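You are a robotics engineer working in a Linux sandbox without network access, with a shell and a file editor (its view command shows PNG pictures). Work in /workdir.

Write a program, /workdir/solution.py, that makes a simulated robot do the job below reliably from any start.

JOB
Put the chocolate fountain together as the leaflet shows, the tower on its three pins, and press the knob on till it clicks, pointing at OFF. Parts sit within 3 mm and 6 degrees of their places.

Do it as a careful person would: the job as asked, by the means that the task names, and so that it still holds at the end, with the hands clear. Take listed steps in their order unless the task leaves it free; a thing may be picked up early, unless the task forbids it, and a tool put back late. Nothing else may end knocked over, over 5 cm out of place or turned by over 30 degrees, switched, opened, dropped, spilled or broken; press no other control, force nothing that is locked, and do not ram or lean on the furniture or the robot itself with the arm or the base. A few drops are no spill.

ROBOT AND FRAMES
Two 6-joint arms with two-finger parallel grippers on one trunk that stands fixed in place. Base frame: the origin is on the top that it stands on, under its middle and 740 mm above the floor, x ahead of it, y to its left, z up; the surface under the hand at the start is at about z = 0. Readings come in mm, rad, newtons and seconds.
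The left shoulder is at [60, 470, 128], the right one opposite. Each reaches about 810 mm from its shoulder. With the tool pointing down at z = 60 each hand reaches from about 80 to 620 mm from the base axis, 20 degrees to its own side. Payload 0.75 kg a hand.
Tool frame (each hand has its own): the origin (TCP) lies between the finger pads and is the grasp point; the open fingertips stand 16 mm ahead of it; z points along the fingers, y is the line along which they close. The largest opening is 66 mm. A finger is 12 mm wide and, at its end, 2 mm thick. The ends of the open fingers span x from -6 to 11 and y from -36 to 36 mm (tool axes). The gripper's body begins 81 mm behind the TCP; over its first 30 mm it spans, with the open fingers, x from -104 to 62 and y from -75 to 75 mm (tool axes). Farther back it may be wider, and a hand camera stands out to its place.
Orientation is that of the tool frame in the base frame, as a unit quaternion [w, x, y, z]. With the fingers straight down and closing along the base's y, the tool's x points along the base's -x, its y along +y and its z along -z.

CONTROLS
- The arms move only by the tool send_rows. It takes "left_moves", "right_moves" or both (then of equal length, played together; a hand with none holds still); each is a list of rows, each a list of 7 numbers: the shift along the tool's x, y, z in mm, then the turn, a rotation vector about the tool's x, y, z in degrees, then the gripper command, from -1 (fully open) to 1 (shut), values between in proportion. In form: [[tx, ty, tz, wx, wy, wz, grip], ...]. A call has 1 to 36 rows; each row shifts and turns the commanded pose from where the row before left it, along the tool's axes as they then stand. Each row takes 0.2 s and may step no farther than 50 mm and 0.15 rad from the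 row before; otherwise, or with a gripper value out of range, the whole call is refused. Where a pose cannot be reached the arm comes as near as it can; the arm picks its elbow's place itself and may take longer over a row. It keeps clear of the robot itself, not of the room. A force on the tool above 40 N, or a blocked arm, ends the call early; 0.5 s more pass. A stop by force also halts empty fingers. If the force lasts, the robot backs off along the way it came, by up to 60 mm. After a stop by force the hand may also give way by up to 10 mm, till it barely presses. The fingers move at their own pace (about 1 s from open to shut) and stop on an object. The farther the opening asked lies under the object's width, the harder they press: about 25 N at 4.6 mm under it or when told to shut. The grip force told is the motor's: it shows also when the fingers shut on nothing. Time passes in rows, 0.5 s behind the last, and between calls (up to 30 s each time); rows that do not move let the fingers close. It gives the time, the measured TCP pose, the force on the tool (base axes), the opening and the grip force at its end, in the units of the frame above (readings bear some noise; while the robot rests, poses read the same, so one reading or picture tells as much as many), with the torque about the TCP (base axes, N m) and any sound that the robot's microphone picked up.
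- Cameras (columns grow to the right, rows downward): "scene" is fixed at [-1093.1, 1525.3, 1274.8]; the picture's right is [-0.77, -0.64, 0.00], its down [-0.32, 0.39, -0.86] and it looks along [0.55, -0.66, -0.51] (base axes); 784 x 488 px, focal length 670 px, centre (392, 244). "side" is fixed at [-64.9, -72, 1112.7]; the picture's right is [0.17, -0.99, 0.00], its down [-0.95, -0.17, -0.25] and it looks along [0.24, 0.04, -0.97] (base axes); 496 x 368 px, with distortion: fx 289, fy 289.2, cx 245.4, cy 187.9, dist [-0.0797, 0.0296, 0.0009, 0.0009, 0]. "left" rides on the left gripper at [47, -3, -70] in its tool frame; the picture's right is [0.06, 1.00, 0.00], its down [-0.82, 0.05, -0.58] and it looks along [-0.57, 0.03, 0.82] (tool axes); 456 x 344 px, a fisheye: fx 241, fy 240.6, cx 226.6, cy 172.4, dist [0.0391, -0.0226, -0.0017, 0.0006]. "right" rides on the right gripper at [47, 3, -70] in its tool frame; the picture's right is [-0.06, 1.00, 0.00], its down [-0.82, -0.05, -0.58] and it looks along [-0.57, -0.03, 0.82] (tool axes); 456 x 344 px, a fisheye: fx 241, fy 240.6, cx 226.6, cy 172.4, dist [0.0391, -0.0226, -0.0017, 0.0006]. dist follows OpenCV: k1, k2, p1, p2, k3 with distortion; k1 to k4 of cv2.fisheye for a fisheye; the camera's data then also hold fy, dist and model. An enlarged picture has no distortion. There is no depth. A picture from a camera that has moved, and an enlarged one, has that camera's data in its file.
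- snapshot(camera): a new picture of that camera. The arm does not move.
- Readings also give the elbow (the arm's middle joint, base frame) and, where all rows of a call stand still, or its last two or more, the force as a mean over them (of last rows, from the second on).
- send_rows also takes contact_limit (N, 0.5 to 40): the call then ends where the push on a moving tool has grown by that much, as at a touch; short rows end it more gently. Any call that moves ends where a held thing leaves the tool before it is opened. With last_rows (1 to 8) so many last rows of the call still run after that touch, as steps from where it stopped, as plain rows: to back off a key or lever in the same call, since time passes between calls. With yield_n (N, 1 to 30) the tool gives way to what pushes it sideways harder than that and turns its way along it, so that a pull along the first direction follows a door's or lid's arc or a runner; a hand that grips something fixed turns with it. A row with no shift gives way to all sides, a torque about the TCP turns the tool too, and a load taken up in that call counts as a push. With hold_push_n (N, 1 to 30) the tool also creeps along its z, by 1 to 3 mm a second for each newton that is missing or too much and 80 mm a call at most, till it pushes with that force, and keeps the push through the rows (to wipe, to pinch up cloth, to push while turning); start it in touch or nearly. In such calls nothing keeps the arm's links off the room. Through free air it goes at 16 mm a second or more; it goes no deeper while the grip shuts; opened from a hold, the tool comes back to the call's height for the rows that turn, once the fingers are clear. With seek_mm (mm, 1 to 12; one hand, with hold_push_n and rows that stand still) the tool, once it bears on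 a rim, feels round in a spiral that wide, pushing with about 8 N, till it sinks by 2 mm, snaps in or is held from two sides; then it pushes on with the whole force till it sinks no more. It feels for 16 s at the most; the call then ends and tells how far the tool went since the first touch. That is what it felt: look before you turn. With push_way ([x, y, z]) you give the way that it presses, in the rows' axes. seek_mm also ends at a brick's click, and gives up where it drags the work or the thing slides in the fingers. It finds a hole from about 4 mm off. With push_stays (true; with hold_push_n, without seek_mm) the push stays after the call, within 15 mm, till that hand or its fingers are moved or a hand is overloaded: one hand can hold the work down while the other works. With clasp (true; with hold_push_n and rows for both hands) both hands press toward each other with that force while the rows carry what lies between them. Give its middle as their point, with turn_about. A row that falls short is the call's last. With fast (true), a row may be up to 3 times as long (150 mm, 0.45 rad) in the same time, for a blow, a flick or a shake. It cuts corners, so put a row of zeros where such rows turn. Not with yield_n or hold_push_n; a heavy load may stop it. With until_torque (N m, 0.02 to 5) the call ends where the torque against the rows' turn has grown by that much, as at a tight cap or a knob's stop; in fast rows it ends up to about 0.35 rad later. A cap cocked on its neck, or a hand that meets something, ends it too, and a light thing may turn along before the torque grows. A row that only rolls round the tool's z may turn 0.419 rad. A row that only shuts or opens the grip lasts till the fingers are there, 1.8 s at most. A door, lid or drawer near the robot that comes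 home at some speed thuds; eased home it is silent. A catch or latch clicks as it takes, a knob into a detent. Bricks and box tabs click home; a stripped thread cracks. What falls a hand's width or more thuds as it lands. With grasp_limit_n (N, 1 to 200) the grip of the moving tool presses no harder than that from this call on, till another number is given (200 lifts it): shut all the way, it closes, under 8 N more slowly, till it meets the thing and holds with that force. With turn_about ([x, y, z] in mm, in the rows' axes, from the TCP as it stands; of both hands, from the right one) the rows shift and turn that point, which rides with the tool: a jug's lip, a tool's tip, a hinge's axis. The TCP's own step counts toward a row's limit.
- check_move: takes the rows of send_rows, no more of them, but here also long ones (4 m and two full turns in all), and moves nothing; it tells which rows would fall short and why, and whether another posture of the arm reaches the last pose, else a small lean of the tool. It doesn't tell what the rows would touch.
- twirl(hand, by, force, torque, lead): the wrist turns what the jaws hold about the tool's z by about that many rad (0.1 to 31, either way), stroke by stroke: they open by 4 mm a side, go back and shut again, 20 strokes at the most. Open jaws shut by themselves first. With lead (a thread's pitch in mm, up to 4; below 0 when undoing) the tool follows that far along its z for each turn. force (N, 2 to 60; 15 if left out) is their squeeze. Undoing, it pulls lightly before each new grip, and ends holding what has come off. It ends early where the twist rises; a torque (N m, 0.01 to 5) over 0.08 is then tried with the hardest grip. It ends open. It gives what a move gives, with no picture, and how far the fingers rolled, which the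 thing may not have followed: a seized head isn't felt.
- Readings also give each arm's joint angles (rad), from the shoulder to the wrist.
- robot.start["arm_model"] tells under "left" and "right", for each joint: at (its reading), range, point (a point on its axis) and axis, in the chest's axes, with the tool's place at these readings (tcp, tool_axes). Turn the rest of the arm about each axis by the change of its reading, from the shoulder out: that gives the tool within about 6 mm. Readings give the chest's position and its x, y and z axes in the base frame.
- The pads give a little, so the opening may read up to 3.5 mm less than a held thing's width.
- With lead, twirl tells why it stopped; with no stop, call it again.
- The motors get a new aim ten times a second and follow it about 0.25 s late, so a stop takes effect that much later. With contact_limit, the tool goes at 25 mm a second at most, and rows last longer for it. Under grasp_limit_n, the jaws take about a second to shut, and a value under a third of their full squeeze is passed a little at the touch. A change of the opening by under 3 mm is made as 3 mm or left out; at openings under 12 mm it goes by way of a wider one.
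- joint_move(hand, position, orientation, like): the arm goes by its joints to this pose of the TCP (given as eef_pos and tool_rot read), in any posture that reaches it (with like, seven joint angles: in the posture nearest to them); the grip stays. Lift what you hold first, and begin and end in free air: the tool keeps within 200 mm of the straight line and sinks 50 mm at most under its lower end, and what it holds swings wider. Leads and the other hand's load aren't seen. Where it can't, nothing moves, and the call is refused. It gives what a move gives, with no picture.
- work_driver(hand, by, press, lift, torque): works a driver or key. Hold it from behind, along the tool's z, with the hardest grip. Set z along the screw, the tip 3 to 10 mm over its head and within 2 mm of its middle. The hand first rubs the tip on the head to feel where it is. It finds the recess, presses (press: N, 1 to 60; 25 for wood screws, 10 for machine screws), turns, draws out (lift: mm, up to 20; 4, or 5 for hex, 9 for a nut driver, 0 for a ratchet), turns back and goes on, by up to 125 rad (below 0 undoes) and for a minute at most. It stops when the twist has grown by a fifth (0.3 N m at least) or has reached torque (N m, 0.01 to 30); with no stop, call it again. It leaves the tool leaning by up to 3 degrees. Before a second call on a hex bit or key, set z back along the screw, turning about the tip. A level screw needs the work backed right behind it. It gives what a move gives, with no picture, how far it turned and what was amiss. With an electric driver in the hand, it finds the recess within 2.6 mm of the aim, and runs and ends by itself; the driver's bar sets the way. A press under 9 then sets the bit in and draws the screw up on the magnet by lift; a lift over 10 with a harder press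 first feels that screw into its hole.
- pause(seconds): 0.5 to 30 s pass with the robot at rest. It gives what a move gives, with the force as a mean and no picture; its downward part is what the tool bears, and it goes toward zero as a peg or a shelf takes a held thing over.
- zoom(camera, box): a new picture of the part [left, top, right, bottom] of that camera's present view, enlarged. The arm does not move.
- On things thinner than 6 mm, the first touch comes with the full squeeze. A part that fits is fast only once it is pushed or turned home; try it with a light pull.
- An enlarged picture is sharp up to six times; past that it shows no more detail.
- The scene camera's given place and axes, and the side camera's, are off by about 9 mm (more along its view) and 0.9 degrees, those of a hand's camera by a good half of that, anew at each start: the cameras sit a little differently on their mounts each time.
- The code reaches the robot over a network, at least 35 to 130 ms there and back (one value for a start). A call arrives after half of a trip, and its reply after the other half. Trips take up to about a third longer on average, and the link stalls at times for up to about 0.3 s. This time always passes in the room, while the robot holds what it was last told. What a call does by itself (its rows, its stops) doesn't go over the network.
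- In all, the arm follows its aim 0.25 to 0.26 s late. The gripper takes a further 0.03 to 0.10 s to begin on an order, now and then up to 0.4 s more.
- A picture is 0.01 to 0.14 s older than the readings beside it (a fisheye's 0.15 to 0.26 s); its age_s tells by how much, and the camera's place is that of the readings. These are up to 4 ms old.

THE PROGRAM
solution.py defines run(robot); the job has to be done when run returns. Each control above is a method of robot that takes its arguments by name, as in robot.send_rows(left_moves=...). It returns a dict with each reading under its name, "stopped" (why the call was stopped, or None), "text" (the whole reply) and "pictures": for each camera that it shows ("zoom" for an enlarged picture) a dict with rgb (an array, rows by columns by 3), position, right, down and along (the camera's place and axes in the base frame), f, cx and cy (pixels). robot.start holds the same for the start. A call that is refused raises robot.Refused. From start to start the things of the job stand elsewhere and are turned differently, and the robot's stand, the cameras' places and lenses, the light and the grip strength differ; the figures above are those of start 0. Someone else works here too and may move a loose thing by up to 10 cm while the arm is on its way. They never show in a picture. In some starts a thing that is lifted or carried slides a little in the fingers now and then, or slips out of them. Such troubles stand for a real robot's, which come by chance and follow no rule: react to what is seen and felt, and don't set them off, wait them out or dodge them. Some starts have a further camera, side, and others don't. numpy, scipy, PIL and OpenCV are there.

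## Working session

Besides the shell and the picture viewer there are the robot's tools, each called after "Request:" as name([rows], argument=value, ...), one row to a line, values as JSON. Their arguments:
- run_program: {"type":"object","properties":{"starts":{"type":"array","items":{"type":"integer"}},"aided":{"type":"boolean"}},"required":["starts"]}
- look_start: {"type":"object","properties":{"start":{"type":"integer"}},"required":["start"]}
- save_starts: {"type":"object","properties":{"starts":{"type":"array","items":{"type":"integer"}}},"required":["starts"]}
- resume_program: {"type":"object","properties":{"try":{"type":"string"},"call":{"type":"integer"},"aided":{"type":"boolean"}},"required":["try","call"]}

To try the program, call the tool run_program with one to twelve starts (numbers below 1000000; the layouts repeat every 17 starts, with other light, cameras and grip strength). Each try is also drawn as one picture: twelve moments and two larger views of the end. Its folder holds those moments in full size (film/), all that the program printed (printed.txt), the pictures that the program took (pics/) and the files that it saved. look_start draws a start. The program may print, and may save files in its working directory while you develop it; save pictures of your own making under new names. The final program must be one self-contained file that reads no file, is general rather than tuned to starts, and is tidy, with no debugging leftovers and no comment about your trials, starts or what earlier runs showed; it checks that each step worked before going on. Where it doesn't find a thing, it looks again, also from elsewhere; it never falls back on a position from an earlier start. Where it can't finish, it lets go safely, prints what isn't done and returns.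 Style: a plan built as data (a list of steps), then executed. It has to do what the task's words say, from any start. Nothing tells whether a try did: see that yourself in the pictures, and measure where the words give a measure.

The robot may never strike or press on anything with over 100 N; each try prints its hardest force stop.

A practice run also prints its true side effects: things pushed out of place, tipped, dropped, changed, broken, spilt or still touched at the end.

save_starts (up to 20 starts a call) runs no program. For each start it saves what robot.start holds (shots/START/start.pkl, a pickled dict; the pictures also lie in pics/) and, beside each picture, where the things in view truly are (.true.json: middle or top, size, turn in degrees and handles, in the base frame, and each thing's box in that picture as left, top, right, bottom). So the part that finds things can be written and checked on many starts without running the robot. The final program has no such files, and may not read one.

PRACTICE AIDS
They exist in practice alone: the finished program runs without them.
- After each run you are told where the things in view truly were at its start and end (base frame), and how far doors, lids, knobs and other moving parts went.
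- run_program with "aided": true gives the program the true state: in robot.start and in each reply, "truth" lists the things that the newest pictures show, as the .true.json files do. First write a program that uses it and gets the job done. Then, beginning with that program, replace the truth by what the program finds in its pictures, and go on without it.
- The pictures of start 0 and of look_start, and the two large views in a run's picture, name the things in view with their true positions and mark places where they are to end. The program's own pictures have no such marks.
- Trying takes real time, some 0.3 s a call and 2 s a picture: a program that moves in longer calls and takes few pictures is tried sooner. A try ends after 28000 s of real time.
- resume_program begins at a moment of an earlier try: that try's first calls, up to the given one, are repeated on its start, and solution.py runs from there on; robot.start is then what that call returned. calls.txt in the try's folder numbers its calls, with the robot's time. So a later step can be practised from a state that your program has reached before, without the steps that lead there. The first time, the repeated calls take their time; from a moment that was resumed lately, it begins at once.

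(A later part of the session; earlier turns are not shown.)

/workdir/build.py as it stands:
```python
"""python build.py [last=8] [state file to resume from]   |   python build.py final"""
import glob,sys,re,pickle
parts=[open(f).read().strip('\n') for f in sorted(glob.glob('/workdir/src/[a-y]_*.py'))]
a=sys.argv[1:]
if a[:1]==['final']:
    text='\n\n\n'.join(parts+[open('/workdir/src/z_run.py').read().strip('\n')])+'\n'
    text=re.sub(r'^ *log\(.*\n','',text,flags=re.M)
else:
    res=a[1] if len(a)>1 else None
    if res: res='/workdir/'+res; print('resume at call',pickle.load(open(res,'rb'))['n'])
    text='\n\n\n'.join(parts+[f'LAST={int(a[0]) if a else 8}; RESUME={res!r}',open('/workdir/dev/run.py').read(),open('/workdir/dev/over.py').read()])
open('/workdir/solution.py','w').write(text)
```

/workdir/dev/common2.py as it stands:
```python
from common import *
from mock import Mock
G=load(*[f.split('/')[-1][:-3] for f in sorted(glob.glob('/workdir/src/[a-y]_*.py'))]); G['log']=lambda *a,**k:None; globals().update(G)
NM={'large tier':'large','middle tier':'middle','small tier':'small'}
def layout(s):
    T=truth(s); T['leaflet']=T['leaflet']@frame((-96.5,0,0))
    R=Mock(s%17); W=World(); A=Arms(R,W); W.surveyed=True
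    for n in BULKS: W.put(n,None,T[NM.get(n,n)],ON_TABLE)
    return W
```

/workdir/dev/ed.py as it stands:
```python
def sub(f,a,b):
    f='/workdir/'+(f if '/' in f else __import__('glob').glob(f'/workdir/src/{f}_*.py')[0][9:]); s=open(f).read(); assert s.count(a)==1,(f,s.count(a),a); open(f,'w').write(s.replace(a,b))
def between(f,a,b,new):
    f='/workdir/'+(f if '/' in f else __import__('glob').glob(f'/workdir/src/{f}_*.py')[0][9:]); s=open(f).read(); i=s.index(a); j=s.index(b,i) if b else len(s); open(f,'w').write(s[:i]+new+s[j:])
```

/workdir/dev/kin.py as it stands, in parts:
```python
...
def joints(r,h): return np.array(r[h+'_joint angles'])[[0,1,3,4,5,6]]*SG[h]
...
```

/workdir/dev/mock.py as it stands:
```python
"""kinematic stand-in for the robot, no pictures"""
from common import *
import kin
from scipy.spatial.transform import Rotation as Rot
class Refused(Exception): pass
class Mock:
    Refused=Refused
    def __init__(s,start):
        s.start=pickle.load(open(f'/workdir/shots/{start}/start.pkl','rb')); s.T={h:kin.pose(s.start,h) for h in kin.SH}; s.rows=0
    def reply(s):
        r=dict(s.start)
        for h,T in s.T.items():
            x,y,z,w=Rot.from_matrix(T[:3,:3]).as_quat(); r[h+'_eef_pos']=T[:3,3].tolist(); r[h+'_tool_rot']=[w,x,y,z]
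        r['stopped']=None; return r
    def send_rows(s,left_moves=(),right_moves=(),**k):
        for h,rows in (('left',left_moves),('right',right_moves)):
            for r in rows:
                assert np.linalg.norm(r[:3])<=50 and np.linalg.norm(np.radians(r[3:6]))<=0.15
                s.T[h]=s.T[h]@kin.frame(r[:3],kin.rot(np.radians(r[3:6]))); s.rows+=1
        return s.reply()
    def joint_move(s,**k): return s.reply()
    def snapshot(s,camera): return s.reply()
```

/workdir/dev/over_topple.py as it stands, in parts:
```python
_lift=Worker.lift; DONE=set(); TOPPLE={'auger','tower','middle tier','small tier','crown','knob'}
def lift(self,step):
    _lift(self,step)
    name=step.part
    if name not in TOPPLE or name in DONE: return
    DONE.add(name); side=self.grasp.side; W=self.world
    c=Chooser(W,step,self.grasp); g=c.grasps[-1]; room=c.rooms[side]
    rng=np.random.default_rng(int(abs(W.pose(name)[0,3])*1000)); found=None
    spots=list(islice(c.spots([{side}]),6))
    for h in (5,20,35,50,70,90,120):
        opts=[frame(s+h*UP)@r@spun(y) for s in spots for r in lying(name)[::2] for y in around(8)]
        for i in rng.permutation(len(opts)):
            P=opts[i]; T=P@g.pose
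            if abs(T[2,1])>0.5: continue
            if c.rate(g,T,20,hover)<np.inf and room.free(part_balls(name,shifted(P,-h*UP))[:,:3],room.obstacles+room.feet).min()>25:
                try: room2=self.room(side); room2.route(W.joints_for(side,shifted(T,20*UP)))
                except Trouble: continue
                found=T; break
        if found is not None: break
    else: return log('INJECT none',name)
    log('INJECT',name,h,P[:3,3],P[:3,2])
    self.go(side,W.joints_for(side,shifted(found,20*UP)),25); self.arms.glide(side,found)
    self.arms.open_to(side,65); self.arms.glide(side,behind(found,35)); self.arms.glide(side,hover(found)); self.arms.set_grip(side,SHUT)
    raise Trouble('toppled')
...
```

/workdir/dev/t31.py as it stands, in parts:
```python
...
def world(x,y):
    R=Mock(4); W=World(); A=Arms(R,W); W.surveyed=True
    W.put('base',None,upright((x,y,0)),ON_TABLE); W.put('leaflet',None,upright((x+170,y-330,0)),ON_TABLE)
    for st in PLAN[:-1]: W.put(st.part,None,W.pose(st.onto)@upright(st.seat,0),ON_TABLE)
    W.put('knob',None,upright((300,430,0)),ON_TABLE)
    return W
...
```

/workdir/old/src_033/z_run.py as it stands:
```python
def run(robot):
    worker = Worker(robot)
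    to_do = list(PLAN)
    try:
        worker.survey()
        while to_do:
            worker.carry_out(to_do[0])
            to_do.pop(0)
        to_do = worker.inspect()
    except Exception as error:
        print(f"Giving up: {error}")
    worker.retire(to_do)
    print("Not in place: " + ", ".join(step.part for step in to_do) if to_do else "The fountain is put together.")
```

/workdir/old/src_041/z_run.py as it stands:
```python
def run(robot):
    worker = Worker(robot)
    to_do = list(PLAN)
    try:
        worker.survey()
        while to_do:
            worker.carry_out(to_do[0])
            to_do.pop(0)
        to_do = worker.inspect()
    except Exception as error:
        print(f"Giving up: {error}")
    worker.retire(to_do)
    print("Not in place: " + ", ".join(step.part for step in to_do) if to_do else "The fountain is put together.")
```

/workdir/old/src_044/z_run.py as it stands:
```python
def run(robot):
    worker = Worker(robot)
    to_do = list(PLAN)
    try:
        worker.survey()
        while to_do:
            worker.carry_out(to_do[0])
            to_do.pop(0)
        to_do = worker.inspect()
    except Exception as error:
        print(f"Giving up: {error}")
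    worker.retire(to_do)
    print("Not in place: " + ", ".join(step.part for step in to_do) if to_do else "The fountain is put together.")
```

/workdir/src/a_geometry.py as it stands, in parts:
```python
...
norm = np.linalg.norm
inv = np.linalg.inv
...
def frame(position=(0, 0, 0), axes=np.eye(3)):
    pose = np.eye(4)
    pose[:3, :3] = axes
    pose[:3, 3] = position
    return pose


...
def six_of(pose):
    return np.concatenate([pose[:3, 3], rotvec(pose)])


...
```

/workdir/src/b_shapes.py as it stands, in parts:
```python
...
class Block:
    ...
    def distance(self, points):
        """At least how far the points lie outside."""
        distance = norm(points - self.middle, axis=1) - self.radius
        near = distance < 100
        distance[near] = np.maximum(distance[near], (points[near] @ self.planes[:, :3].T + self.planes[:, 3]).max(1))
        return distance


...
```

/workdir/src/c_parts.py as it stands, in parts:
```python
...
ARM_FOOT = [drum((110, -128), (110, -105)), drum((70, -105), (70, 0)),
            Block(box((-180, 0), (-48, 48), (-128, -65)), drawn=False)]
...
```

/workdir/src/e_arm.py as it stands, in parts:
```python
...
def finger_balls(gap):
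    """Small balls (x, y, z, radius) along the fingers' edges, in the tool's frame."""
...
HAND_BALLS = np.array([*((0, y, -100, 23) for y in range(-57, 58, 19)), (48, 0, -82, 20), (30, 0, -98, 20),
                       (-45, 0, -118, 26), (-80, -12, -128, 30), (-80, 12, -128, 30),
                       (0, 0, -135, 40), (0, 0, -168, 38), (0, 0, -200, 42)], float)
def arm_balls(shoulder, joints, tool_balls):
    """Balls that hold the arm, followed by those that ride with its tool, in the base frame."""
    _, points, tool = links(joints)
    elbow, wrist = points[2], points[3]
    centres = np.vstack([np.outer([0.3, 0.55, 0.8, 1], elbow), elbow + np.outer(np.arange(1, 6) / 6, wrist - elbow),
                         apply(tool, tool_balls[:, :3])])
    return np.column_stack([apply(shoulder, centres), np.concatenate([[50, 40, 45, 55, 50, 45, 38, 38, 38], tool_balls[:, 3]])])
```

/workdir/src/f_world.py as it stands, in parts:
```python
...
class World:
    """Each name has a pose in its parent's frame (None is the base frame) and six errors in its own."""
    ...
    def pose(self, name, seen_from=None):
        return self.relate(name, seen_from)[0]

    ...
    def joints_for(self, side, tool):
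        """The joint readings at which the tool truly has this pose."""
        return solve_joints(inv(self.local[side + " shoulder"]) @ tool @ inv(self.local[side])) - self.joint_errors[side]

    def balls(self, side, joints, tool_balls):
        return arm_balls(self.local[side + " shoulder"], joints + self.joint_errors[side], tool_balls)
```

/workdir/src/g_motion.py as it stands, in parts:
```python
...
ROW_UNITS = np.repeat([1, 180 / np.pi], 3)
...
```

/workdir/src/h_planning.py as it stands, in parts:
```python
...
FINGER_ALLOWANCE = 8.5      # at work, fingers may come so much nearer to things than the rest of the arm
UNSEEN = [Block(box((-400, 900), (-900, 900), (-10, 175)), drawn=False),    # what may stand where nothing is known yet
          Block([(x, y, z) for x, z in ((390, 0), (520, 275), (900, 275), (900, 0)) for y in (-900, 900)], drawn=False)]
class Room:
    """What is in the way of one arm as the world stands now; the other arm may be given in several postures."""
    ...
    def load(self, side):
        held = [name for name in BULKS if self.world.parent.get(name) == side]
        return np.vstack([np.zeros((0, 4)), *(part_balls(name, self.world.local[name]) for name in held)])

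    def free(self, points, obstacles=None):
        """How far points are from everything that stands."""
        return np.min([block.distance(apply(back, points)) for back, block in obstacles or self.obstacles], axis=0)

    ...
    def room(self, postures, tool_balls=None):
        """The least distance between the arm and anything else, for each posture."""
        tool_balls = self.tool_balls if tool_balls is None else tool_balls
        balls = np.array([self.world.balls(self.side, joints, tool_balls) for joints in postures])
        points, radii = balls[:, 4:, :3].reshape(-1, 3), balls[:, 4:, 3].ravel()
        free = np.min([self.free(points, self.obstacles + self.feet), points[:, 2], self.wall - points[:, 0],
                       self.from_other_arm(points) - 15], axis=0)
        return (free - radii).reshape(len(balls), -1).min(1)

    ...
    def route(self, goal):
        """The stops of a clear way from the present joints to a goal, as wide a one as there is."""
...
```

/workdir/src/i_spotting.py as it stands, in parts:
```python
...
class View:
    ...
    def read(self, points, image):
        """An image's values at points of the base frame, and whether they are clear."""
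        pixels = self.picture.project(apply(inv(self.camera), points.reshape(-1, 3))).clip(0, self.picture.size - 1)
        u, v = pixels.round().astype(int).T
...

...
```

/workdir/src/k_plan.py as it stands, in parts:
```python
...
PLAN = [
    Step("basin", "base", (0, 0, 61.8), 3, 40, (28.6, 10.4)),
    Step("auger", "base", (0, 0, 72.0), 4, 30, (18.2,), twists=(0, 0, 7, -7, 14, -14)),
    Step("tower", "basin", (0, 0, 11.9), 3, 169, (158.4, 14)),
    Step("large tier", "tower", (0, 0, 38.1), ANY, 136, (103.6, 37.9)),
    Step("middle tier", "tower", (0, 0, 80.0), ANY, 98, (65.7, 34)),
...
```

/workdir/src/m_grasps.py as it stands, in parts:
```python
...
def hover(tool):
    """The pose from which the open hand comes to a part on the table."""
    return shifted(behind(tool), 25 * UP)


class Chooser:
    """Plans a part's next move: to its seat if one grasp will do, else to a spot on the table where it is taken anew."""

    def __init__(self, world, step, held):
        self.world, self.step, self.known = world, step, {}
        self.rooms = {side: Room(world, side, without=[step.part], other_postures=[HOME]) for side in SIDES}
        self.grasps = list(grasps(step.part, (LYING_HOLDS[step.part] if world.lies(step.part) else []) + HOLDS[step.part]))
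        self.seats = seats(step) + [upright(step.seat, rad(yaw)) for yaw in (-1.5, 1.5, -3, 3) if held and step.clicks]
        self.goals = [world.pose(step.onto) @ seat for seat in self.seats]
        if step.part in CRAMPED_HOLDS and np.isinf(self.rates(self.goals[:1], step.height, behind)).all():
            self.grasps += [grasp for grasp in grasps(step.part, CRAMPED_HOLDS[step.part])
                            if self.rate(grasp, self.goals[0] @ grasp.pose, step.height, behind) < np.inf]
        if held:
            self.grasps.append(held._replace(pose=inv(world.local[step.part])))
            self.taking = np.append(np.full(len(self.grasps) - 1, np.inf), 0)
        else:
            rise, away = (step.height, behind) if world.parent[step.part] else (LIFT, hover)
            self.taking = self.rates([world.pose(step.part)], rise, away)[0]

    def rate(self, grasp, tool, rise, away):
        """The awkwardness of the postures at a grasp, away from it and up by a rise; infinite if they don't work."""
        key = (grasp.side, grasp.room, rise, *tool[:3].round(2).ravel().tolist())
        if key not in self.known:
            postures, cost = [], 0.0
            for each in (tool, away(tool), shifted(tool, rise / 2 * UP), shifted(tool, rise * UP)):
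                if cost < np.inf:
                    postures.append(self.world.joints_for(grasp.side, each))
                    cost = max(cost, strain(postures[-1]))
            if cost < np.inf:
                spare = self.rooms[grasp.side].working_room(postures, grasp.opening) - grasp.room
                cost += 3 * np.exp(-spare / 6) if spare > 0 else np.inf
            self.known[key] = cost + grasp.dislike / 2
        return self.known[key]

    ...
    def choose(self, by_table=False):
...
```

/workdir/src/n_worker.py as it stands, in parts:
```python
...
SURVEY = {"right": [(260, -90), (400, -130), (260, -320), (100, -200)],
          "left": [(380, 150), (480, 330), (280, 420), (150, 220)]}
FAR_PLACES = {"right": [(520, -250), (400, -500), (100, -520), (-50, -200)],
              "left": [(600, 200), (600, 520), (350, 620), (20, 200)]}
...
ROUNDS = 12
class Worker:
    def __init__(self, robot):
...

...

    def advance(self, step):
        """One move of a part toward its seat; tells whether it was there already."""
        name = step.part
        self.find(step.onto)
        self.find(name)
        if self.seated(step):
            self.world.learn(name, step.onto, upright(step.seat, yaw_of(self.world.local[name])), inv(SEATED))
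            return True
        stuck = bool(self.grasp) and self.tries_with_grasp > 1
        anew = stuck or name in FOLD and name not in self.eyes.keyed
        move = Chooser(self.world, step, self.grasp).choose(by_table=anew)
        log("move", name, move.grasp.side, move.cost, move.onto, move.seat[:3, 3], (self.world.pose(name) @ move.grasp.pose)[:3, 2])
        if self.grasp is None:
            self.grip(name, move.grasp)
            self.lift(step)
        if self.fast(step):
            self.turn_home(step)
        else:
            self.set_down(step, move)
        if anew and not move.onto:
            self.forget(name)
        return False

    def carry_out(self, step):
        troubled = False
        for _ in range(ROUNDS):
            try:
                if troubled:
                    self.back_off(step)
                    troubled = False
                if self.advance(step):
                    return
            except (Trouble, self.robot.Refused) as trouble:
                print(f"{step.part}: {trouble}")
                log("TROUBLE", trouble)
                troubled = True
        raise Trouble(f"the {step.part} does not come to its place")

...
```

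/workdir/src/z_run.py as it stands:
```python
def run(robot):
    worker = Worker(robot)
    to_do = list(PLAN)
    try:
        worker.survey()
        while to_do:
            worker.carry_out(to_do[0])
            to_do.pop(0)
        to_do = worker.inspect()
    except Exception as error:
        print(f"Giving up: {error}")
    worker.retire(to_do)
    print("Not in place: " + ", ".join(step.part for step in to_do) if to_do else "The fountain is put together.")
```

```bash
cd /workdir; sed -n '/STATE 6/,$p' runs/045_start615/log.txt | cut -c1-260 | head -8; sed -n '/STATE 6/,$p' runs/041_start581/log.txt | grep move | cut -c1-260 | head -3; diff old/src_041/e_arm.py src/e_arm.py; cd dev; python - <<'E'
from common2 import *
import pickle
ms=[]
with open('/workdir/runs/045_start615/moves.pkl','rb') as f:
    try:
        while 1: ms.append(pickle.load(f))
    except EOFError: pass
np.set_printoptions(precision=2,suppress=True,linewidth=200)
for m in ms[-4:]: print(m['n'],m['side'],m['path'][0],m['path'][-1],m['read'])
st=pickle.load(open('/workdir/runs/045_start615/state6.pkl','rb')); W=World.__new__(World); W.__dict__.update(st['world'])
m=Chooser(W,PLAN[6],None).choose(); T=W.pose('crown')@m.grasp.pose
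print(m.cost,m.grasp.side,T[:3,2],W.joints_for('right',T),W.joints_for('right',hover(T)),W.joints['right'])
print(Room(W,'right').route(W.joints_for('right',hover(T))))
E
```

```text
285 STATE 6 t 534.10 cpu 31.57
285 move crown right 3.29 tower [  0.   0. 154.] [-0.63 -0.11 -0.77]
289 . measure crown right True 0.58 441 0.50 [ 0.81  0.21  0.59 -0.2  -0.06  0.02] #198
291 . measure crown right True 0.60 470 0.90 [ 0.64  0.05  0.44 -0.26 -0.04  0.01] #199
292 REPLY send_rows {'right hand out of reach, approached as far as the arm can': "row 8 (row 8: the arm would meet the robot's body; short by 3.0 mm and 0.0 rad)"}
292 TROUBLE the right arm stopped short: right hand out of reach, approached as far as the arm can
298 . measure crown right True 0.71 384 0.10 [ 0.17 -0.02  0.    0.07  0.11 -0.  ] #200
298 move crown right 3.18 tower [  0.   0. 154.] [-0.63 -0.11 -0.77]
293 move crown right 3.11 tower [  0.   0. 154.] [-0.6  -0.22 -0.77]
332 move knob left 18.79 None [505. 440.   0.] [-0.42 -0.07 -0.91]
354 move knob left 9.72 base [-112.1    0.    30.3] [-0.01 -0.82 -0.57]
8,11c8,11
< JOINTS_LOW = np.array([-1.31, -1.2, 0.45, -2.5, 0.2, -2.9])     # clear of stops, body and singular postures
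< JOINTS_HIGH = np.array([1.31, 1.17, 2.85, 2.5, 2.13, 2.9])
< BACKWARD_LOW = np.array([-1.31, -1.2, 0.45, -0.5, -1.2, -2.9])  # the same with the wrist bent backward
< BACKWARD_HIGH = np.array([1.31, 1.17, 3.0, 0.5, -0.2, 2.9])
---
> JOINTS_LOW = np.array([-1.31, -1.2, 0.45, -1.9, 0.2, -2.9])     # clear of stops, body and singular postures
> JOINTS_HIGH = np.array([1.31, 1.17, 2.85, 1.9, 2.13, 2.9])
> BACKWARD_LOW = np.array([-1.31, -1.2, 0.45, -1.0, -1.2, -2.9])  # the same with the wrist bent backward
> BACKWARD_HIGH = np.array([1.31, 1.17, 3.0, 1.0, -0.2, 2.9])
42c42
<     if abs(roll) > 2.57:
---
>     if abs(roll) > 2:
62c62,63
<     return np.exp(-room / 0.15).sum() + 0.1 * joints[3] ** 2 + 0.05 * joints[5] ** 2 + 4 * (joints[4] < 0)
---
>     nearness = np.exp(-room / 0.15) + np.exp(-room / 0.03)
>     return nearness.sum() + 0.1 * joints[3] ** 2 + 0.05 * joints[5] ** 2 + 4 * (joints[4] < 0)
421 right [ 0.85 -0.64  2.41  0.    1.43 -2.06] [ 0.67 -0.07  2.27  0.24  1.6  -2.76] [ 0.67 -0.07  2.27  0.24  1.6  -2.75]
424 right [ 0.67 -0.07  2.27  0.24  1.6  -2.76] [ 0.71 -0.02  2.4   0.27  1.42 -2.79] [ 0.71 -0.01  2.39  0.26  1.41 -2.79]
430 right [ 0.73  0.02  2.44  0.28  1.35 -2.79] [ 0.66 -0.07  2.24  0.23  1.63 -2.75] [ 0.66 -0.07  2.24  0.23  1.63 -2.75]
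432 right [ 0.66 -0.07  2.24  0.23  1.63 -2.75] [ 0.   -0.55  1.55  0.    1.6  -0.  ] [ 0.   -0.55  1.55 -0.    1.61  0.  ]
3.2933069217498017 right [-0.63 -0.11 -0.77] [ 0.73  0.03  2.46  0.29  1.31 -2.82] [ 0.67 -0.07  2.27  0.24  1.6  -2.77] [ 1.03  0.29  1.31  0.61  0.96 -0.97]
[array([ 0.67, -0.07,  2.27,  0.24,  1.6 , -2.77])]
```

```bash
cd /workdir/dev; grep -c "meet the robot" ../runs/*/log.txt | grep -v ':0'; python - <<'E'
from common2 import *
import pickle
np.set_printoptions(precision=2,suppress=True,linewidth=200)
def rec(f):
    ms=[]
    with open(f,'rb') as f:
        try:
            while 1: ms.append(pickle.load(f))
        except EOFError: pass
    return ms
def dist(q,gap=66):
    b=arm_balls(frame(),q,np.vstack([HAND_BALLS,finger_balls(gap)]))[9:]
    d=[blk.distance(b[:,:3])-b[:,3] for blk in ARM_FOOT]
    up=arm_balls(frame(),q,HAND_BALLS)[:4]
    return np.array([x.min() for x in d]+[(cdist(b[:,:3],up[:,:3])-b[:,3:]-up[:,3]).min()])
for run in ('045_start564','045_start581','045_start615'):
    ms=rec(f'../runs/{run}/moves.pkl')
    for a,b in zip(ms,ms[1:]):
        if b['side']==a['side']=='right' and np.abs(b['path'][0]-a['read']).max()>0.01 and a['n']>280: print(run,b['n'],b['path'][0],dist(b['path'][0])); break
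# closest in all successful moves
out=[]
for f in sorted(glob.glob('../runs/0[34]*/moves.pkl')):
    for m in rec(f):
        d=dist(m['aim'],66)
        if d.min()<40: out.append((round(d.min(),1),f.split('/')[2],m['n'],m['side'],d,m['aim']))
out.sort(key=lambda x:x[0])
seen=set()
for o in out:
    if (o[1],o[4].argmin()) not in seen: seen.add((o[1],o[4].argmin())); print(*o)
E
```

```text
../runs/030_start316/log.txt:2
../runs/040_start15/log.txt:3
../runs/043_start600/log.txt:11
../runs/044_start598/log.txt:44
../runs/045_start564/log.txt:12
../runs/045_start581/log.txt:12
../runs/045_start615/log.txt:12
045_start564 291 [ 0.72  0.01  2.45  0.29  1.33 -2.8 ] [ 7.54 46.53 77.33 61.93]
045_start581 341 [ 0.72  0.03  2.44  0.29  1.34 -2.81] [ 5.73 45.73 75.26 62.17]
045_start615 296 [ 0.73  0.02  2.44  0.28  1.33 -2.8 ] [ 7.15 46.64 77.03 62.08]
4.6 045_start615 317 right [ 4.62 43.7  73.89 59.73] [ 0.73  0.02  2.46  0.29  1.31 -2.81]
5.7 045_start581 385 right [ 5.66 45.43 74.76 61.01] [ 0.73  0.03  2.45  0.29  1.32 -2.82]
6.3 045_start564 419 right [ 6.28 45.99 75.66 61.52] [ 0.73  0.03  2.45  0.29  1.32 -2.81]
10.8 035_start496 295 right [10.84 50.85 81.59 63.38] [ 0.81  0.06  2.41  0.23  1.35 -2.87]
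11.0 041_start581 303 right [10.99 51.   81.75 63.25] [ 0.81  0.06  2.41  0.23  1.35 -2.87]
11.2 035_start479 289 right [11.18 51.2  81.78 63.5 ] [ 0.81  0.06  2.41  0.23  1.35 -2.87]
11.4 030_start309 300 right [11.38 51.4  82.06 63.53] [ 0.81  0.06  2.41  0.23  1.35 -2.87]
11.4 038_start547 308 right [11.36 51.37 82.11 63.6 ] [ 0.81  0.06  2.41  0.23  1.35 -2.87]
11.5 038_start513 298 right [11.52 51.53 82.23 63.73] [ 0.81  0.06  2.41  0.23  1.35 -2.87]
11.5 038_start530 310 right [11.52 51.53 82.25 63.31] [ 0.81  0.06  2.41  0.23  1.35 -2.88]
11.7 035_start462 293 right [11.71 51.73 82.47 63.96] [ 0.81  0.06  2.41  0.23  1.35 -2.87]
11.8 035_start445 307 right [11.85 51.86 82.45 62.69] [ 0.81  0.04  2.42  0.23  1.34 -2.86]
11.9 035_start428 294 right [11.91 51.93 82.57 63.8 ] [ 0.81  0.06  2.41  0.23  1.35 -2.87]
12.2 041_start530 345 right [12.22 52.23 83.06 63.74] [ 0.81  0.06  2.41  0.23  1.35 -2.88]
12.6 041_start564 302 right [12.64 52.65 83.5  63.95] [ 0.8   0.06  2.41  0.23  1.35 -2.87]
15.8 036_start418 377 left [15.76 36.82 63.25 85.29] [-1.2  -0.38  2.72  0.1   0.78 -0.87]
16.6 043_start600 377 left [99.23 38.89 99.08 16.6 ] [-1.23 -0.93  2.46 -0.34  1.91  2.36]
17.5 039_start15 57 left [51.82 17.48 66.74 27.71] [-1.17 -0.76  3.01  0.57 -0.09 -0.67]
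17.7 044_start598 466 right [101.33  28.39  90.41  17.74] [ 1.17 -0.92  2.48  0.27  1.84 -2.21]
23.7 031_start314 273 right [23.65 51.04 94.97 56.02] [ 0.83 -0.17  2.52  0.24  1.14 -2.78]
26.9 044_start598 531 right [99.17 26.93 89.41 28.52] [ 1.29 -0.9   2.48  0.3   1.78 -2.09]
27.2 030_start316 524 right [99.32 27.24 76.82 59.6 ] [ 1.3  -0.59  2.39  0.26  1.64 -2.39]
27.2 031_start316 322 left [ 27.15  50.89  79.34 110.22] [-1.06 -0.23  2.6  -0.05  0.93 -0.47]
28.3 031_start316 314 left [101.14  28.34  87.6   71.94] [-0.9  -0.78  2.48  0.    1.42  0.92]
28.8 037_start418 369 left [ 28.79  61.59  98.59 109.22] [-0.87 -0.15  2.45 -0.18  1.2  -0.47]
29.0 037_start418 374 left [99.84 29.   88.73 71.55] [-0.88 -0.79  2.47 -0.01  1.42  0.94]
30.1 036_start418 369 left [99.29 30.09 89.26 72.21] [-0.88 -0.78  2.47 -0.01  1.42  0.94]
```

```bash
cd /workdir/dev && python - <<'E'
from ed import *
sub('h','''        free = np.min([self.free(points, self.obstacles + self.feet), points[:, 2], self.wall - points[:, 0],
''','''        free = np.min([self.free(points), self.free(points, self.feet) - OWN_ROOM, points[:, 2], self.wall - points[:, 0],
''')
sub('h','''UNSEEN = [''','''OWN_ROOM = 9.0              # what the robot itself keeps from the feet of its arms
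UNSEEN = [''')
sub('m','''    def __init__(self, world, step, held):
        self.world, self.step, self.known = world, step, {}
''','''    def __init__(self, world, step, held, tried=()):
        self.world, self.step, self.tried, self.known = world, step, tried, {}
''')
sub('m','''                cost += 3 * np.exp(-spare / 6) if spare > 0 else np.inf
''','''                cost += 3 * np.exp(-spare / 6) if spare > 0 else np.inf
                cost += sum(np.exp(-norm(six_of(inv(each) @ tool) * ROW_UNITS) / 15) for each in self.tried)
''')
sub('m','''    """Plans a part's next move: to its seat if one grasp will do, else to a spot on the table where it is taken anew."""
''','''    """Plans a part's next move: to its seat if one grasp will do, else to a spot on the table where it is taken anew.

    Tool poses that have been tried before are liked less.
    """
''')
sub('n','''        move = Chooser(self.world, step, self.grasp).choose(by_table=anew)
''','''        move = Chooser(self.world, step, self.grasp, tried).choose(by_table=anew)
        tried += [pose @ move.grasp.pose for pose in (self.world.pose(name), self.world.pose(move.onto) @ move.seat)]
''')
sub('n','def advance(self, step):','def advance(self, step, tried):')
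sub('n','''        troubled = False
        for _ in range(ROUNDS):''','''        troubled, tried = False, []
        for _ in range(ROUNDS):''')
sub('n','self.advance(step):','self.advance(step, tried):')
E
cat > t47.py <<'E'
from common2 import *
np.set_printoptions(precision=2,suppress=True,linewidth=200)
st=pickle.load(open('/workdir/runs/045_start615/state6.pkl','rb')); W=World.__new__(World); W.__dict__.update(st['world'])
for k in (6,7):
  tried=[]
  for _ in range(6):
    m=Chooser(W,PLAN[k],None,tried).choose(); T=W.pose(PLAN[k].part)@m.grasp.pose; S=W.pose(m.onto)@m.seat@m.grasp.pose
    tried+=[T,S]; q=W.joints_for(m.grasp.side,T); R=Room(W,m.grasp.side); b=W.balls(m.grasp.side,q,R.tool_balls)[9:]
    print(round(m.cost,2),m.grasp.side,m.onto,T[:3,2],q,(R.free(b[:,:3],R.feet)-b[:,3]).min().round(1),S[:3,2])
E
python t47.py; (python t43.py 0 17 > /tmp/a.txt & python t43.py 17 34 > /tmp/b.txt; wait); cat /tmp/a.txt /tmp/b.txt | grep FAIL
```

```text
4.61 right tower [-0.6  -0.22 -0.77] [ 0.81  0.06  2.42  0.23  1.34 -2.87] 14.1 [ 0.01  0.64 -0.77]
6.13 right tower [-0.6  -0.22 -0.77] [ 0.81  0.06  2.42  0.23  1.34 -2.87] 14.1 [-0.1   0.63 -0.77]
7.41 right tower [-0.63 -0.11 -0.77] [ 0.73  0.03  2.46  0.29  1.31 -2.82] 9.7 [ 0.23  0.6  -0.77]
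8.0 right tower [-0.75 -0.13 -0.64] [ 0.68  0.17  2.4   0.32  1.42 -2.88] 10.4 [-0.37  0.67 -0.65]
8.97 right tower [-0.6  -0.22 -0.77] [ 0.81  0.06  2.42  0.23  1.34 -2.87] 14.1 [ 0.12  0.63 -0.77]
9.18 right None [-0.32 -0.38 -0.87] [1.07 0.   2.41 0.03 1.26 0.12] 30.2 [-0.49  0.09 -0.87]
18.25 left None [-0.56 -0.1  -0.82] [-1.17  0.04  2.43 -0.73  0.97  2.36] 80.7 [ 0.44 -0.37 -0.82]
18.53 left None [-0.44 -0.37 -0.82] [-1.18 -0.12  2.65 -1.    0.69  2.13] 63.8 [ 0.5   0.29 -0.82]
18.82 left None [-0.56  0.1  -0.82] [-1.22  0.14  2.3  -0.57  1.12  2.5 ] 97.9 [ 0.44 -0.37 -0.82]
18.89 left None [-0.42 -0.07 -0.91] [-1.26 -0.01  2.44 -0.56  0.87 -0.98] 83.1 [-0.42  0.   -0.91]
19.2 left None [-0.5  -0.29 -0.82] [-1.16 -0.06  2.58 -0.91  0.79  2.22] 66.5 [ 0.44  0.37 -0.82]
19.37 left None [-0.37 -0.21 -0.91] [-1.27 -0.1   2.55 -0.66  0.72 -1.23] 72.3 [-0.32 -0.27 -0.91]
```

```bash
cd /workdir; sed -i 's/^OWN_ROOM = 9.0  /OWN_ROOM = 11.0 /' src/h_planning.py; grep -n OWN_ROOM src/h_planning.py; python build.py 8 runs/045_start564/state6.pkl
```

```text
8:OWN_ROOM = 11.0             # what the robot itself keeps from the feet of its arms
46:        free = np.min([self.free(points), self.free(points, self.feet) - OWN_ROOM, points[:, 2], self.wall - points[:, 0],
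resume at call 280
```

Request:
resume_program(try="045_start564", call=280)

```text
start 564: the program ran to its end; ended at 765 s after 104 calls; force stops 0; side effects: none; picture: runs/046_start564/film.png
truly, at the start (base frame, mm): fountain basin middle [191.0, 312.0, 17.0], turned 172.0 degrees; fountain auger middle [356.0, 250.0, 92.0], turned -70.0 degrees; fountain tower middle [448.0, 374.0, 83.0], turned 73.0 degrees; large fountain tier middle [144.0, -57.0, 19.0], turned 173.0 degrees; middle fountain tier middle [289.0, -104.0, 17.0], turned -77.0 degrees; small fountain tier middle [-6.0, -144.0, 15.0], turned 162.0 degrees; fountain crown middle [116.0, -331.0, 14.0], turned 98.0 degrees; fountain knob middle [47.0, 212.0, 9.0], turned 50.0 degrees; auger stand middle [356.0, 250.0, 13.0], turned -70.0 degrees; leaflet middle [514.0, -267.0, 133.0], turned -87.0 degrees; fountain base middle [223.0, 100.0, 45.0], turned -90.0 degrees
truly, at the end (base frame, mm): fountain basin middle [261.0, 100.0, 79.0], turned 150.0 degrees; fountain auger middle [260.0, 100.0, 152.0], turned -90.0 degrees; fountain tower middle [261.0, 100.0, 157.0], turned 29.0 degrees; large fountain tier middle [261.0, 100.0, 131.0], turned 128.0 degrees; middle fountain tier middle [261.0, 100.0, 171.0], turned -107.0 degrees; small fountain tier middle [261.0, 100.0, 207.0], turned 101.0 degrees; fountain crown middle [261.0, 100.0, 242.0], turned -14.0 degrees; fountain knob middle [148.0, 100.0, 39.0], turned -91.0 degrees; leaflet middle [514.0, -267.0, 133.0], turned -87.0 degrees
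```

```bash
cd /workdir; grep -v '^[0-9]* \. ' runs/046_start564/log.txt | cut -c1-170 | sed -n '/STATE 7/,$p' | head -50; ls -l --time-style=full-iso runs/046_start564/*.pkl runs/045_start*/state0.pkl runs/045_start*/film.png | cut -c30-
```

```text
314 STATE 7 t 599.00 cpu 5.76
318 turn knob left [ 0.09  0.08  0.09 -0.13  0.09  0.08  0.08  0.08  0.08  0.13  0.12  0.29  0.8   0.9   0.94  0.92  0.86  0.74  0.11  0.07  0.06  0.07  0.02  0.01  0.01 
  0.07  0.09  0.09] 25 0.94 139.93 #30
318 move knob left 18.53 None [505. 440.   0.] [-0.54 -0.19 -0.82]
326 gap knob 27.50 28.60
328 hold knob 3.47 0.71
332 SWINGS knob 0 [0.66 0.61 0.56 0.56 0.6  0.37 0.55 0.48 0.47 0.43 0.56 0.39 0.25 0.43 0.33 0.24 0.36 0.4  0.27 0.53 0.26 0.52 0.27 0.27 0.5  0.41 0.27 0.45]
333 roll knob left [0.46 0.53 0.85 0.87 0.83 0.47 0.46] 21 0.87 0.33 #37
333 look True [-1.69  0.08 41.76 -0.01  0.41  0.32] 27.50
333 hold knob 4.07 0.70
336 roll knob left [0.49 0.54 0.82 0.88 0.83 0.49 0.44] 21 0.88 0.39 #39
336 look True [-0.41  0.25 -0.09 -0.25  0.11  0.48] 27.50
340 roll knob left [-0.04  0.31  0.93  0.98  0.96  0.87  0.16] 21 0.98 -0.06 #41
340 look True [-0.44  0.06 -0.69 -0.44 -0.14 -0.14] 40.60
340 move knob left 9.68 base [-112.1    0.    30.3] [ 0.11 -0.82 -0.57]
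349 gap knob 27.80 28.60
351 hold knob 2.84 0.04
358 roll knob right [0.49 0.59 0.77 0.78 0.72 0.49 0.43] 25 0.78 -0.53 #50
358 look True [-7.28 45.24 32.19  0.08  0.15 -1.04] 27.80
358 hold knob 2.13 0.03
362 roll knob right [0.2  0.67 0.72 0.73 0.67 0.44 0.43] 20 0.73 -1.10 #55
362 look True [ 0.63  0.53 15.99  0.53 -0.13  0.44] 27.80
365 at gate [ 0.09 -0.2  14.33 -0.04 -0.02 -0.2 ]
369 roll knob right [-0.    0.21  0.51  0.51  0.33  0.29  0.28] 14 0.51 -0.51 #60
369 look True [-0.19  0.59  6.02  0.55  0.47  0.92] 27.80
373 roll knob right [-0.   -0.    0.49  0.46  0.39  0.24  0.32] 14 0.46 -0.27 #65
373 look True [-0.2  -0.45  0.63  0.08  0.09  0.34] 27.80
374 REPLY send_rows {'heard': 'snap'}
379 roll knob right [-0.   -0.    0.4   0.41  0.39  0.22  0.19] 12 0.41 0.06 #70
379 look True [ 0.21  0.27 -0.73  1.14 -0.07 -0.61] 33.60
379 RESULT knob [ 0.29  0.05 -0.58] 0.59 0.54
379 STATE 8 t 739.00 cpu 17.33
382 measure auger left False 0.00 0 0.00 [ 0.  0.  0. -0. -0. -0.] #73
382 inspect [[0.8, 0.8, 0.7, 0.4, 0.2], [-0.2, 0.0, 0.0, 0.5, 1.5], [-0.2, -0.7, 0.2, 0.3, 0.1], [-0.3, -0.0, -0.3, 0.5, 0.0], [0.1, -0.1, 0.3, 0.2, 0.0], [-0.2, -0.0, 0.
045 1970-01-01 00:00:00.000000000 +0000 runs/045_start564/film.png
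672 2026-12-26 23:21:09.203420459 +0000 runs/045_start564/state0.pkl
594 1970-01-01 00:00:00.000000000 +0000 runs/045_start581/film.png
662 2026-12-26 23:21:05.226351494 +0000 runs/045_start581/state0.pkl
260 1970-01-01 00:00:00.000000000 +0000 runs/045_start615/film.png
665 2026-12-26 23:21:05.005980887 +0000 runs/045_start615/state0.pkl
682 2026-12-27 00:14:25.402585420 +0000 runs/046_start564/fits.pkl
021 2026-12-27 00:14:44.015944540 +0000 runs/046_start564/moves.pkl
676 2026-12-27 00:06:39.466728624 +0000 runs/046_start564/state6.pkl
718 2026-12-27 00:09:05.985394922 +0000 runs/046_start564/state7.pkl
728 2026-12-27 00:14:07.421330356 +0000 runs/046_start564/state8.pkl
```

```bash
cd /workdir/dev; python - <<'E'
s=open('over_topple.py').read()
s=s.replace("TOPPLE={'auger','tower','middle tier','small tier','crown','knob'}","TOPPLE={'auger','tower','crown','knob'}")
s=s.replace("    DONE.add(name); side","    for t in (FAR_PLACES,SURVEY):\n        for x in t: t[x]=t[x][:1]\n    DONE.add(name); side")
open('over_topple.py','w').write(s)
E
cp over_topple.py over.py; cd ..; python build.py
```

```text
(no output)
```

Request:
run_program(starts=[603,605,609])

```text
start 603: the program ran to its end; ended at 1437 s after 623 calls; force stops 1, the hardest at 41 N; side effects: none; picture: runs/047_start603/film.png
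truly, at the start (base frame, mm): fountain basin middle [297.0, 272.0, 17.0], turned -6.0 degrees; fountain auger middle [454.0, 179.0, 92.0], turned -90.0 degrees; fountain tower middle [584.0, 180.0, 83.0], turned -122.0 degrees; large fountain tier middle [246.0, -159.0, 19.0], turned -12.0 degrees; middle fountain tier middle [395.0, -212.0, 17.0], turned -98.0 degrees; small fountain tier middle [136.0, -335.0, 15.0], turned 138.0 degrees; fountain crown middle [451.0, -333.0, 14.0], turned -25.0 degrees; fountain knob middle [108.0, 145.0, 9.0], turned -96.0 degrees; fountain base middle [323.0, 0.0, 45.0], turned -90.0 degrees; auger stand middle [454.0, 179.0, 13.0], turned -90.0 degrees; leaflet middle [622.0, -271.0, 133.0], turned -94.0 degrees
truly, at the end (base frame, mm): fountain basin middle [360.0, 0.0, 79.0], turned 30.0 degrees; fountain auger middle [360.0, 0.0, 152.0], turned -90.0 degrees; fountain tower middle [360.0, 0.0, 157.0], turned -90.0 degrees; large fountain tier middle [360.0, 0.0, 131.0], turned -49.0 degrees; middle fountain tier middle [360.0, 0.0, 171.0], turned -117.0 degrees; small fountain tier middle [360.0, -1.0, 207.0], turned 8.0 degrees; fountain crown middle [359.0, -1.0, 242.0], turned -24.0 degrees; fountain knob middle [362.0, 442.0, 9.0], turned 159.0 degrees
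auger: toppled
tower: toppled
large tier: the right arm stopped short: stopped in row 12 (right hand): the held thing left the tool; the commanded pose is now the measured one
middle tier: the middle tier is not where it was
crown: toppled
crown: the right arm cannot reach along its line
knob: toppled
knob: the left arm stopped short: stopped in row 4 (left hand): the force on the tool passed its limit at 41 N (the readings are from after the stop); the commanded pose is now the measured one
FAILED knob the knob is not to be found
NOT DONE ['knob']

start 605: the program ran to its end; ended at 1350 s after 576 calls; force stops 0; side effects: none; picture: runs/047_start605/film.png
truly, at the start (base frame, mm): fountain basin middle [253.0, 362.0, 17.0], turned -90.0 degrees; fountain auger middle [427.0, 292.0, 92.0], turned -80.0 degrees; fountain tower middle [426.0, 461.0, 83.0], turned -135.0 degrees; large fountain tier middle [173.0, -22.0, 19.0], turned 25.0 degrees; middle fountain tier middle [478.0, 127.0, 17.0], turned -11.0 degrees; small fountain tier middle [152.0, -226.0, 15.0], turned -14.0 degrees; fountain crown middle [286.0, -219.0, 14.0], turned 146.0 degrees; fountain knob middle [124.0, 320.0, 9.0], turned 69.0 degrees; leaflet middle [572.0, -200.0, 133.0], turned -87.0 degrees; auger stand middle [427.0, 292.0, 13.0], turned -80.0 degrees; fountain base middle [273.0, 150.0, 45.0], turned -90.0 degrees
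truly, at the end (base frame, mm): fountain basin middle [309.0, 150.0, 79.0], turned -90.0 degrees; fountain auger middle [310.0, 150.0, 152.0], turned -90.0 degrees; fountain tower middle [310.0, 149.0, 157.0], turned 150.0 degrees; large fountain tier middle [310.0, 149.0, 131.0], turned 108.0 degrees; middle fountain tier middle [310.0, 148.0, 171.0], turned 31.0 degrees; small fountain tier middle [310.0, 149.0, 207.0], turned -84.0 degrees; fountain crown middle [310.0, 150.0, 242.0], turned 115.0 degrees; fountain knob middle [181.0, 373.0, 9.0], turned -89.0 degrees
auger: toppled
tower: toppled
tower: the left arm cannot reach along its line
tower: the left arm stopped short: stopped in row 28 (left hand): the held thing left the tool; the commanded pose is now the measured one
crown: toppled
knob: the left arm stopped short: left hand out of reach, approached as far as the arm can
knob: the knob and the base are not seen together
knob: the knob and the base are not seen together
FAILED knob the knob is not to be found
NOT DONE ['knob']

start 609: the program ran to its end; ended at 1102 s after 527 calls; force stops 0; side effects: none; picture: runs/047_start609/film.png
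truly, at the start (base frame, mm): fountain basin middle [361.0, 517.0, 17.0], turned -109.0 degrees; fountain auger middle [547.0, 203.0, 92.0], turned -72.0 degrees; fountain tower middle [379.0, 312.0, 83.0], turned -9.0 degrees; large fountain tier middle [130.0, 76.0, 19.0], turned -92.0 degrees; middle fountain tier middle [470.0, -84.0, 17.0], turned 83.0 degrees; small fountain tier middle [191.0, -173.0, 15.0], turned 48.0 degrees; fountain crown middle [474.0, -211.0, 14.0], turned 14.0 degrees; fountain knob middle [230.0, 180.0, 9.0], turned -179.0 degrees; fountain base middle [373.0, 150.0, 45.0], turned -90.0 degrees; auger stand middle [547.0, 203.0, 13.0], turned -72.0 degrees; leaflet middle [665.0, -155.0, 133.0], turned -91.0 degrees
truly, at the end (base frame, mm): fountain basin middle [410.0, 150.0, 79.0], turned 150.0 degrees; fountain auger middle [410.0, 150.0, 152.0], turned -88.0 degrees; fountain tower middle [410.0, 150.0, 157.0], turned 30.0 degrees; large fountain tier middle [410.0, 149.0, 131.0], turned -22.0 degrees; middle fountain tier middle [410.0, 150.0, 171.0], turned 84.0 degrees; small fountain tier middle [410.0, 149.0, 207.0], turned 118.0 degrees; fountain crown middle [410.0, 150.0, 242.0], turned 45.0 degrees; fountain knob middle [298.0, 150.0, 39.0], turned -90.0 degrees
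basin: the basin is not where it was
auger: toppled
tower: toppled
tower: the left arm stopped short: left hand out of reach, approached as far as the arm can
crown: toppled
knob: toppled
```

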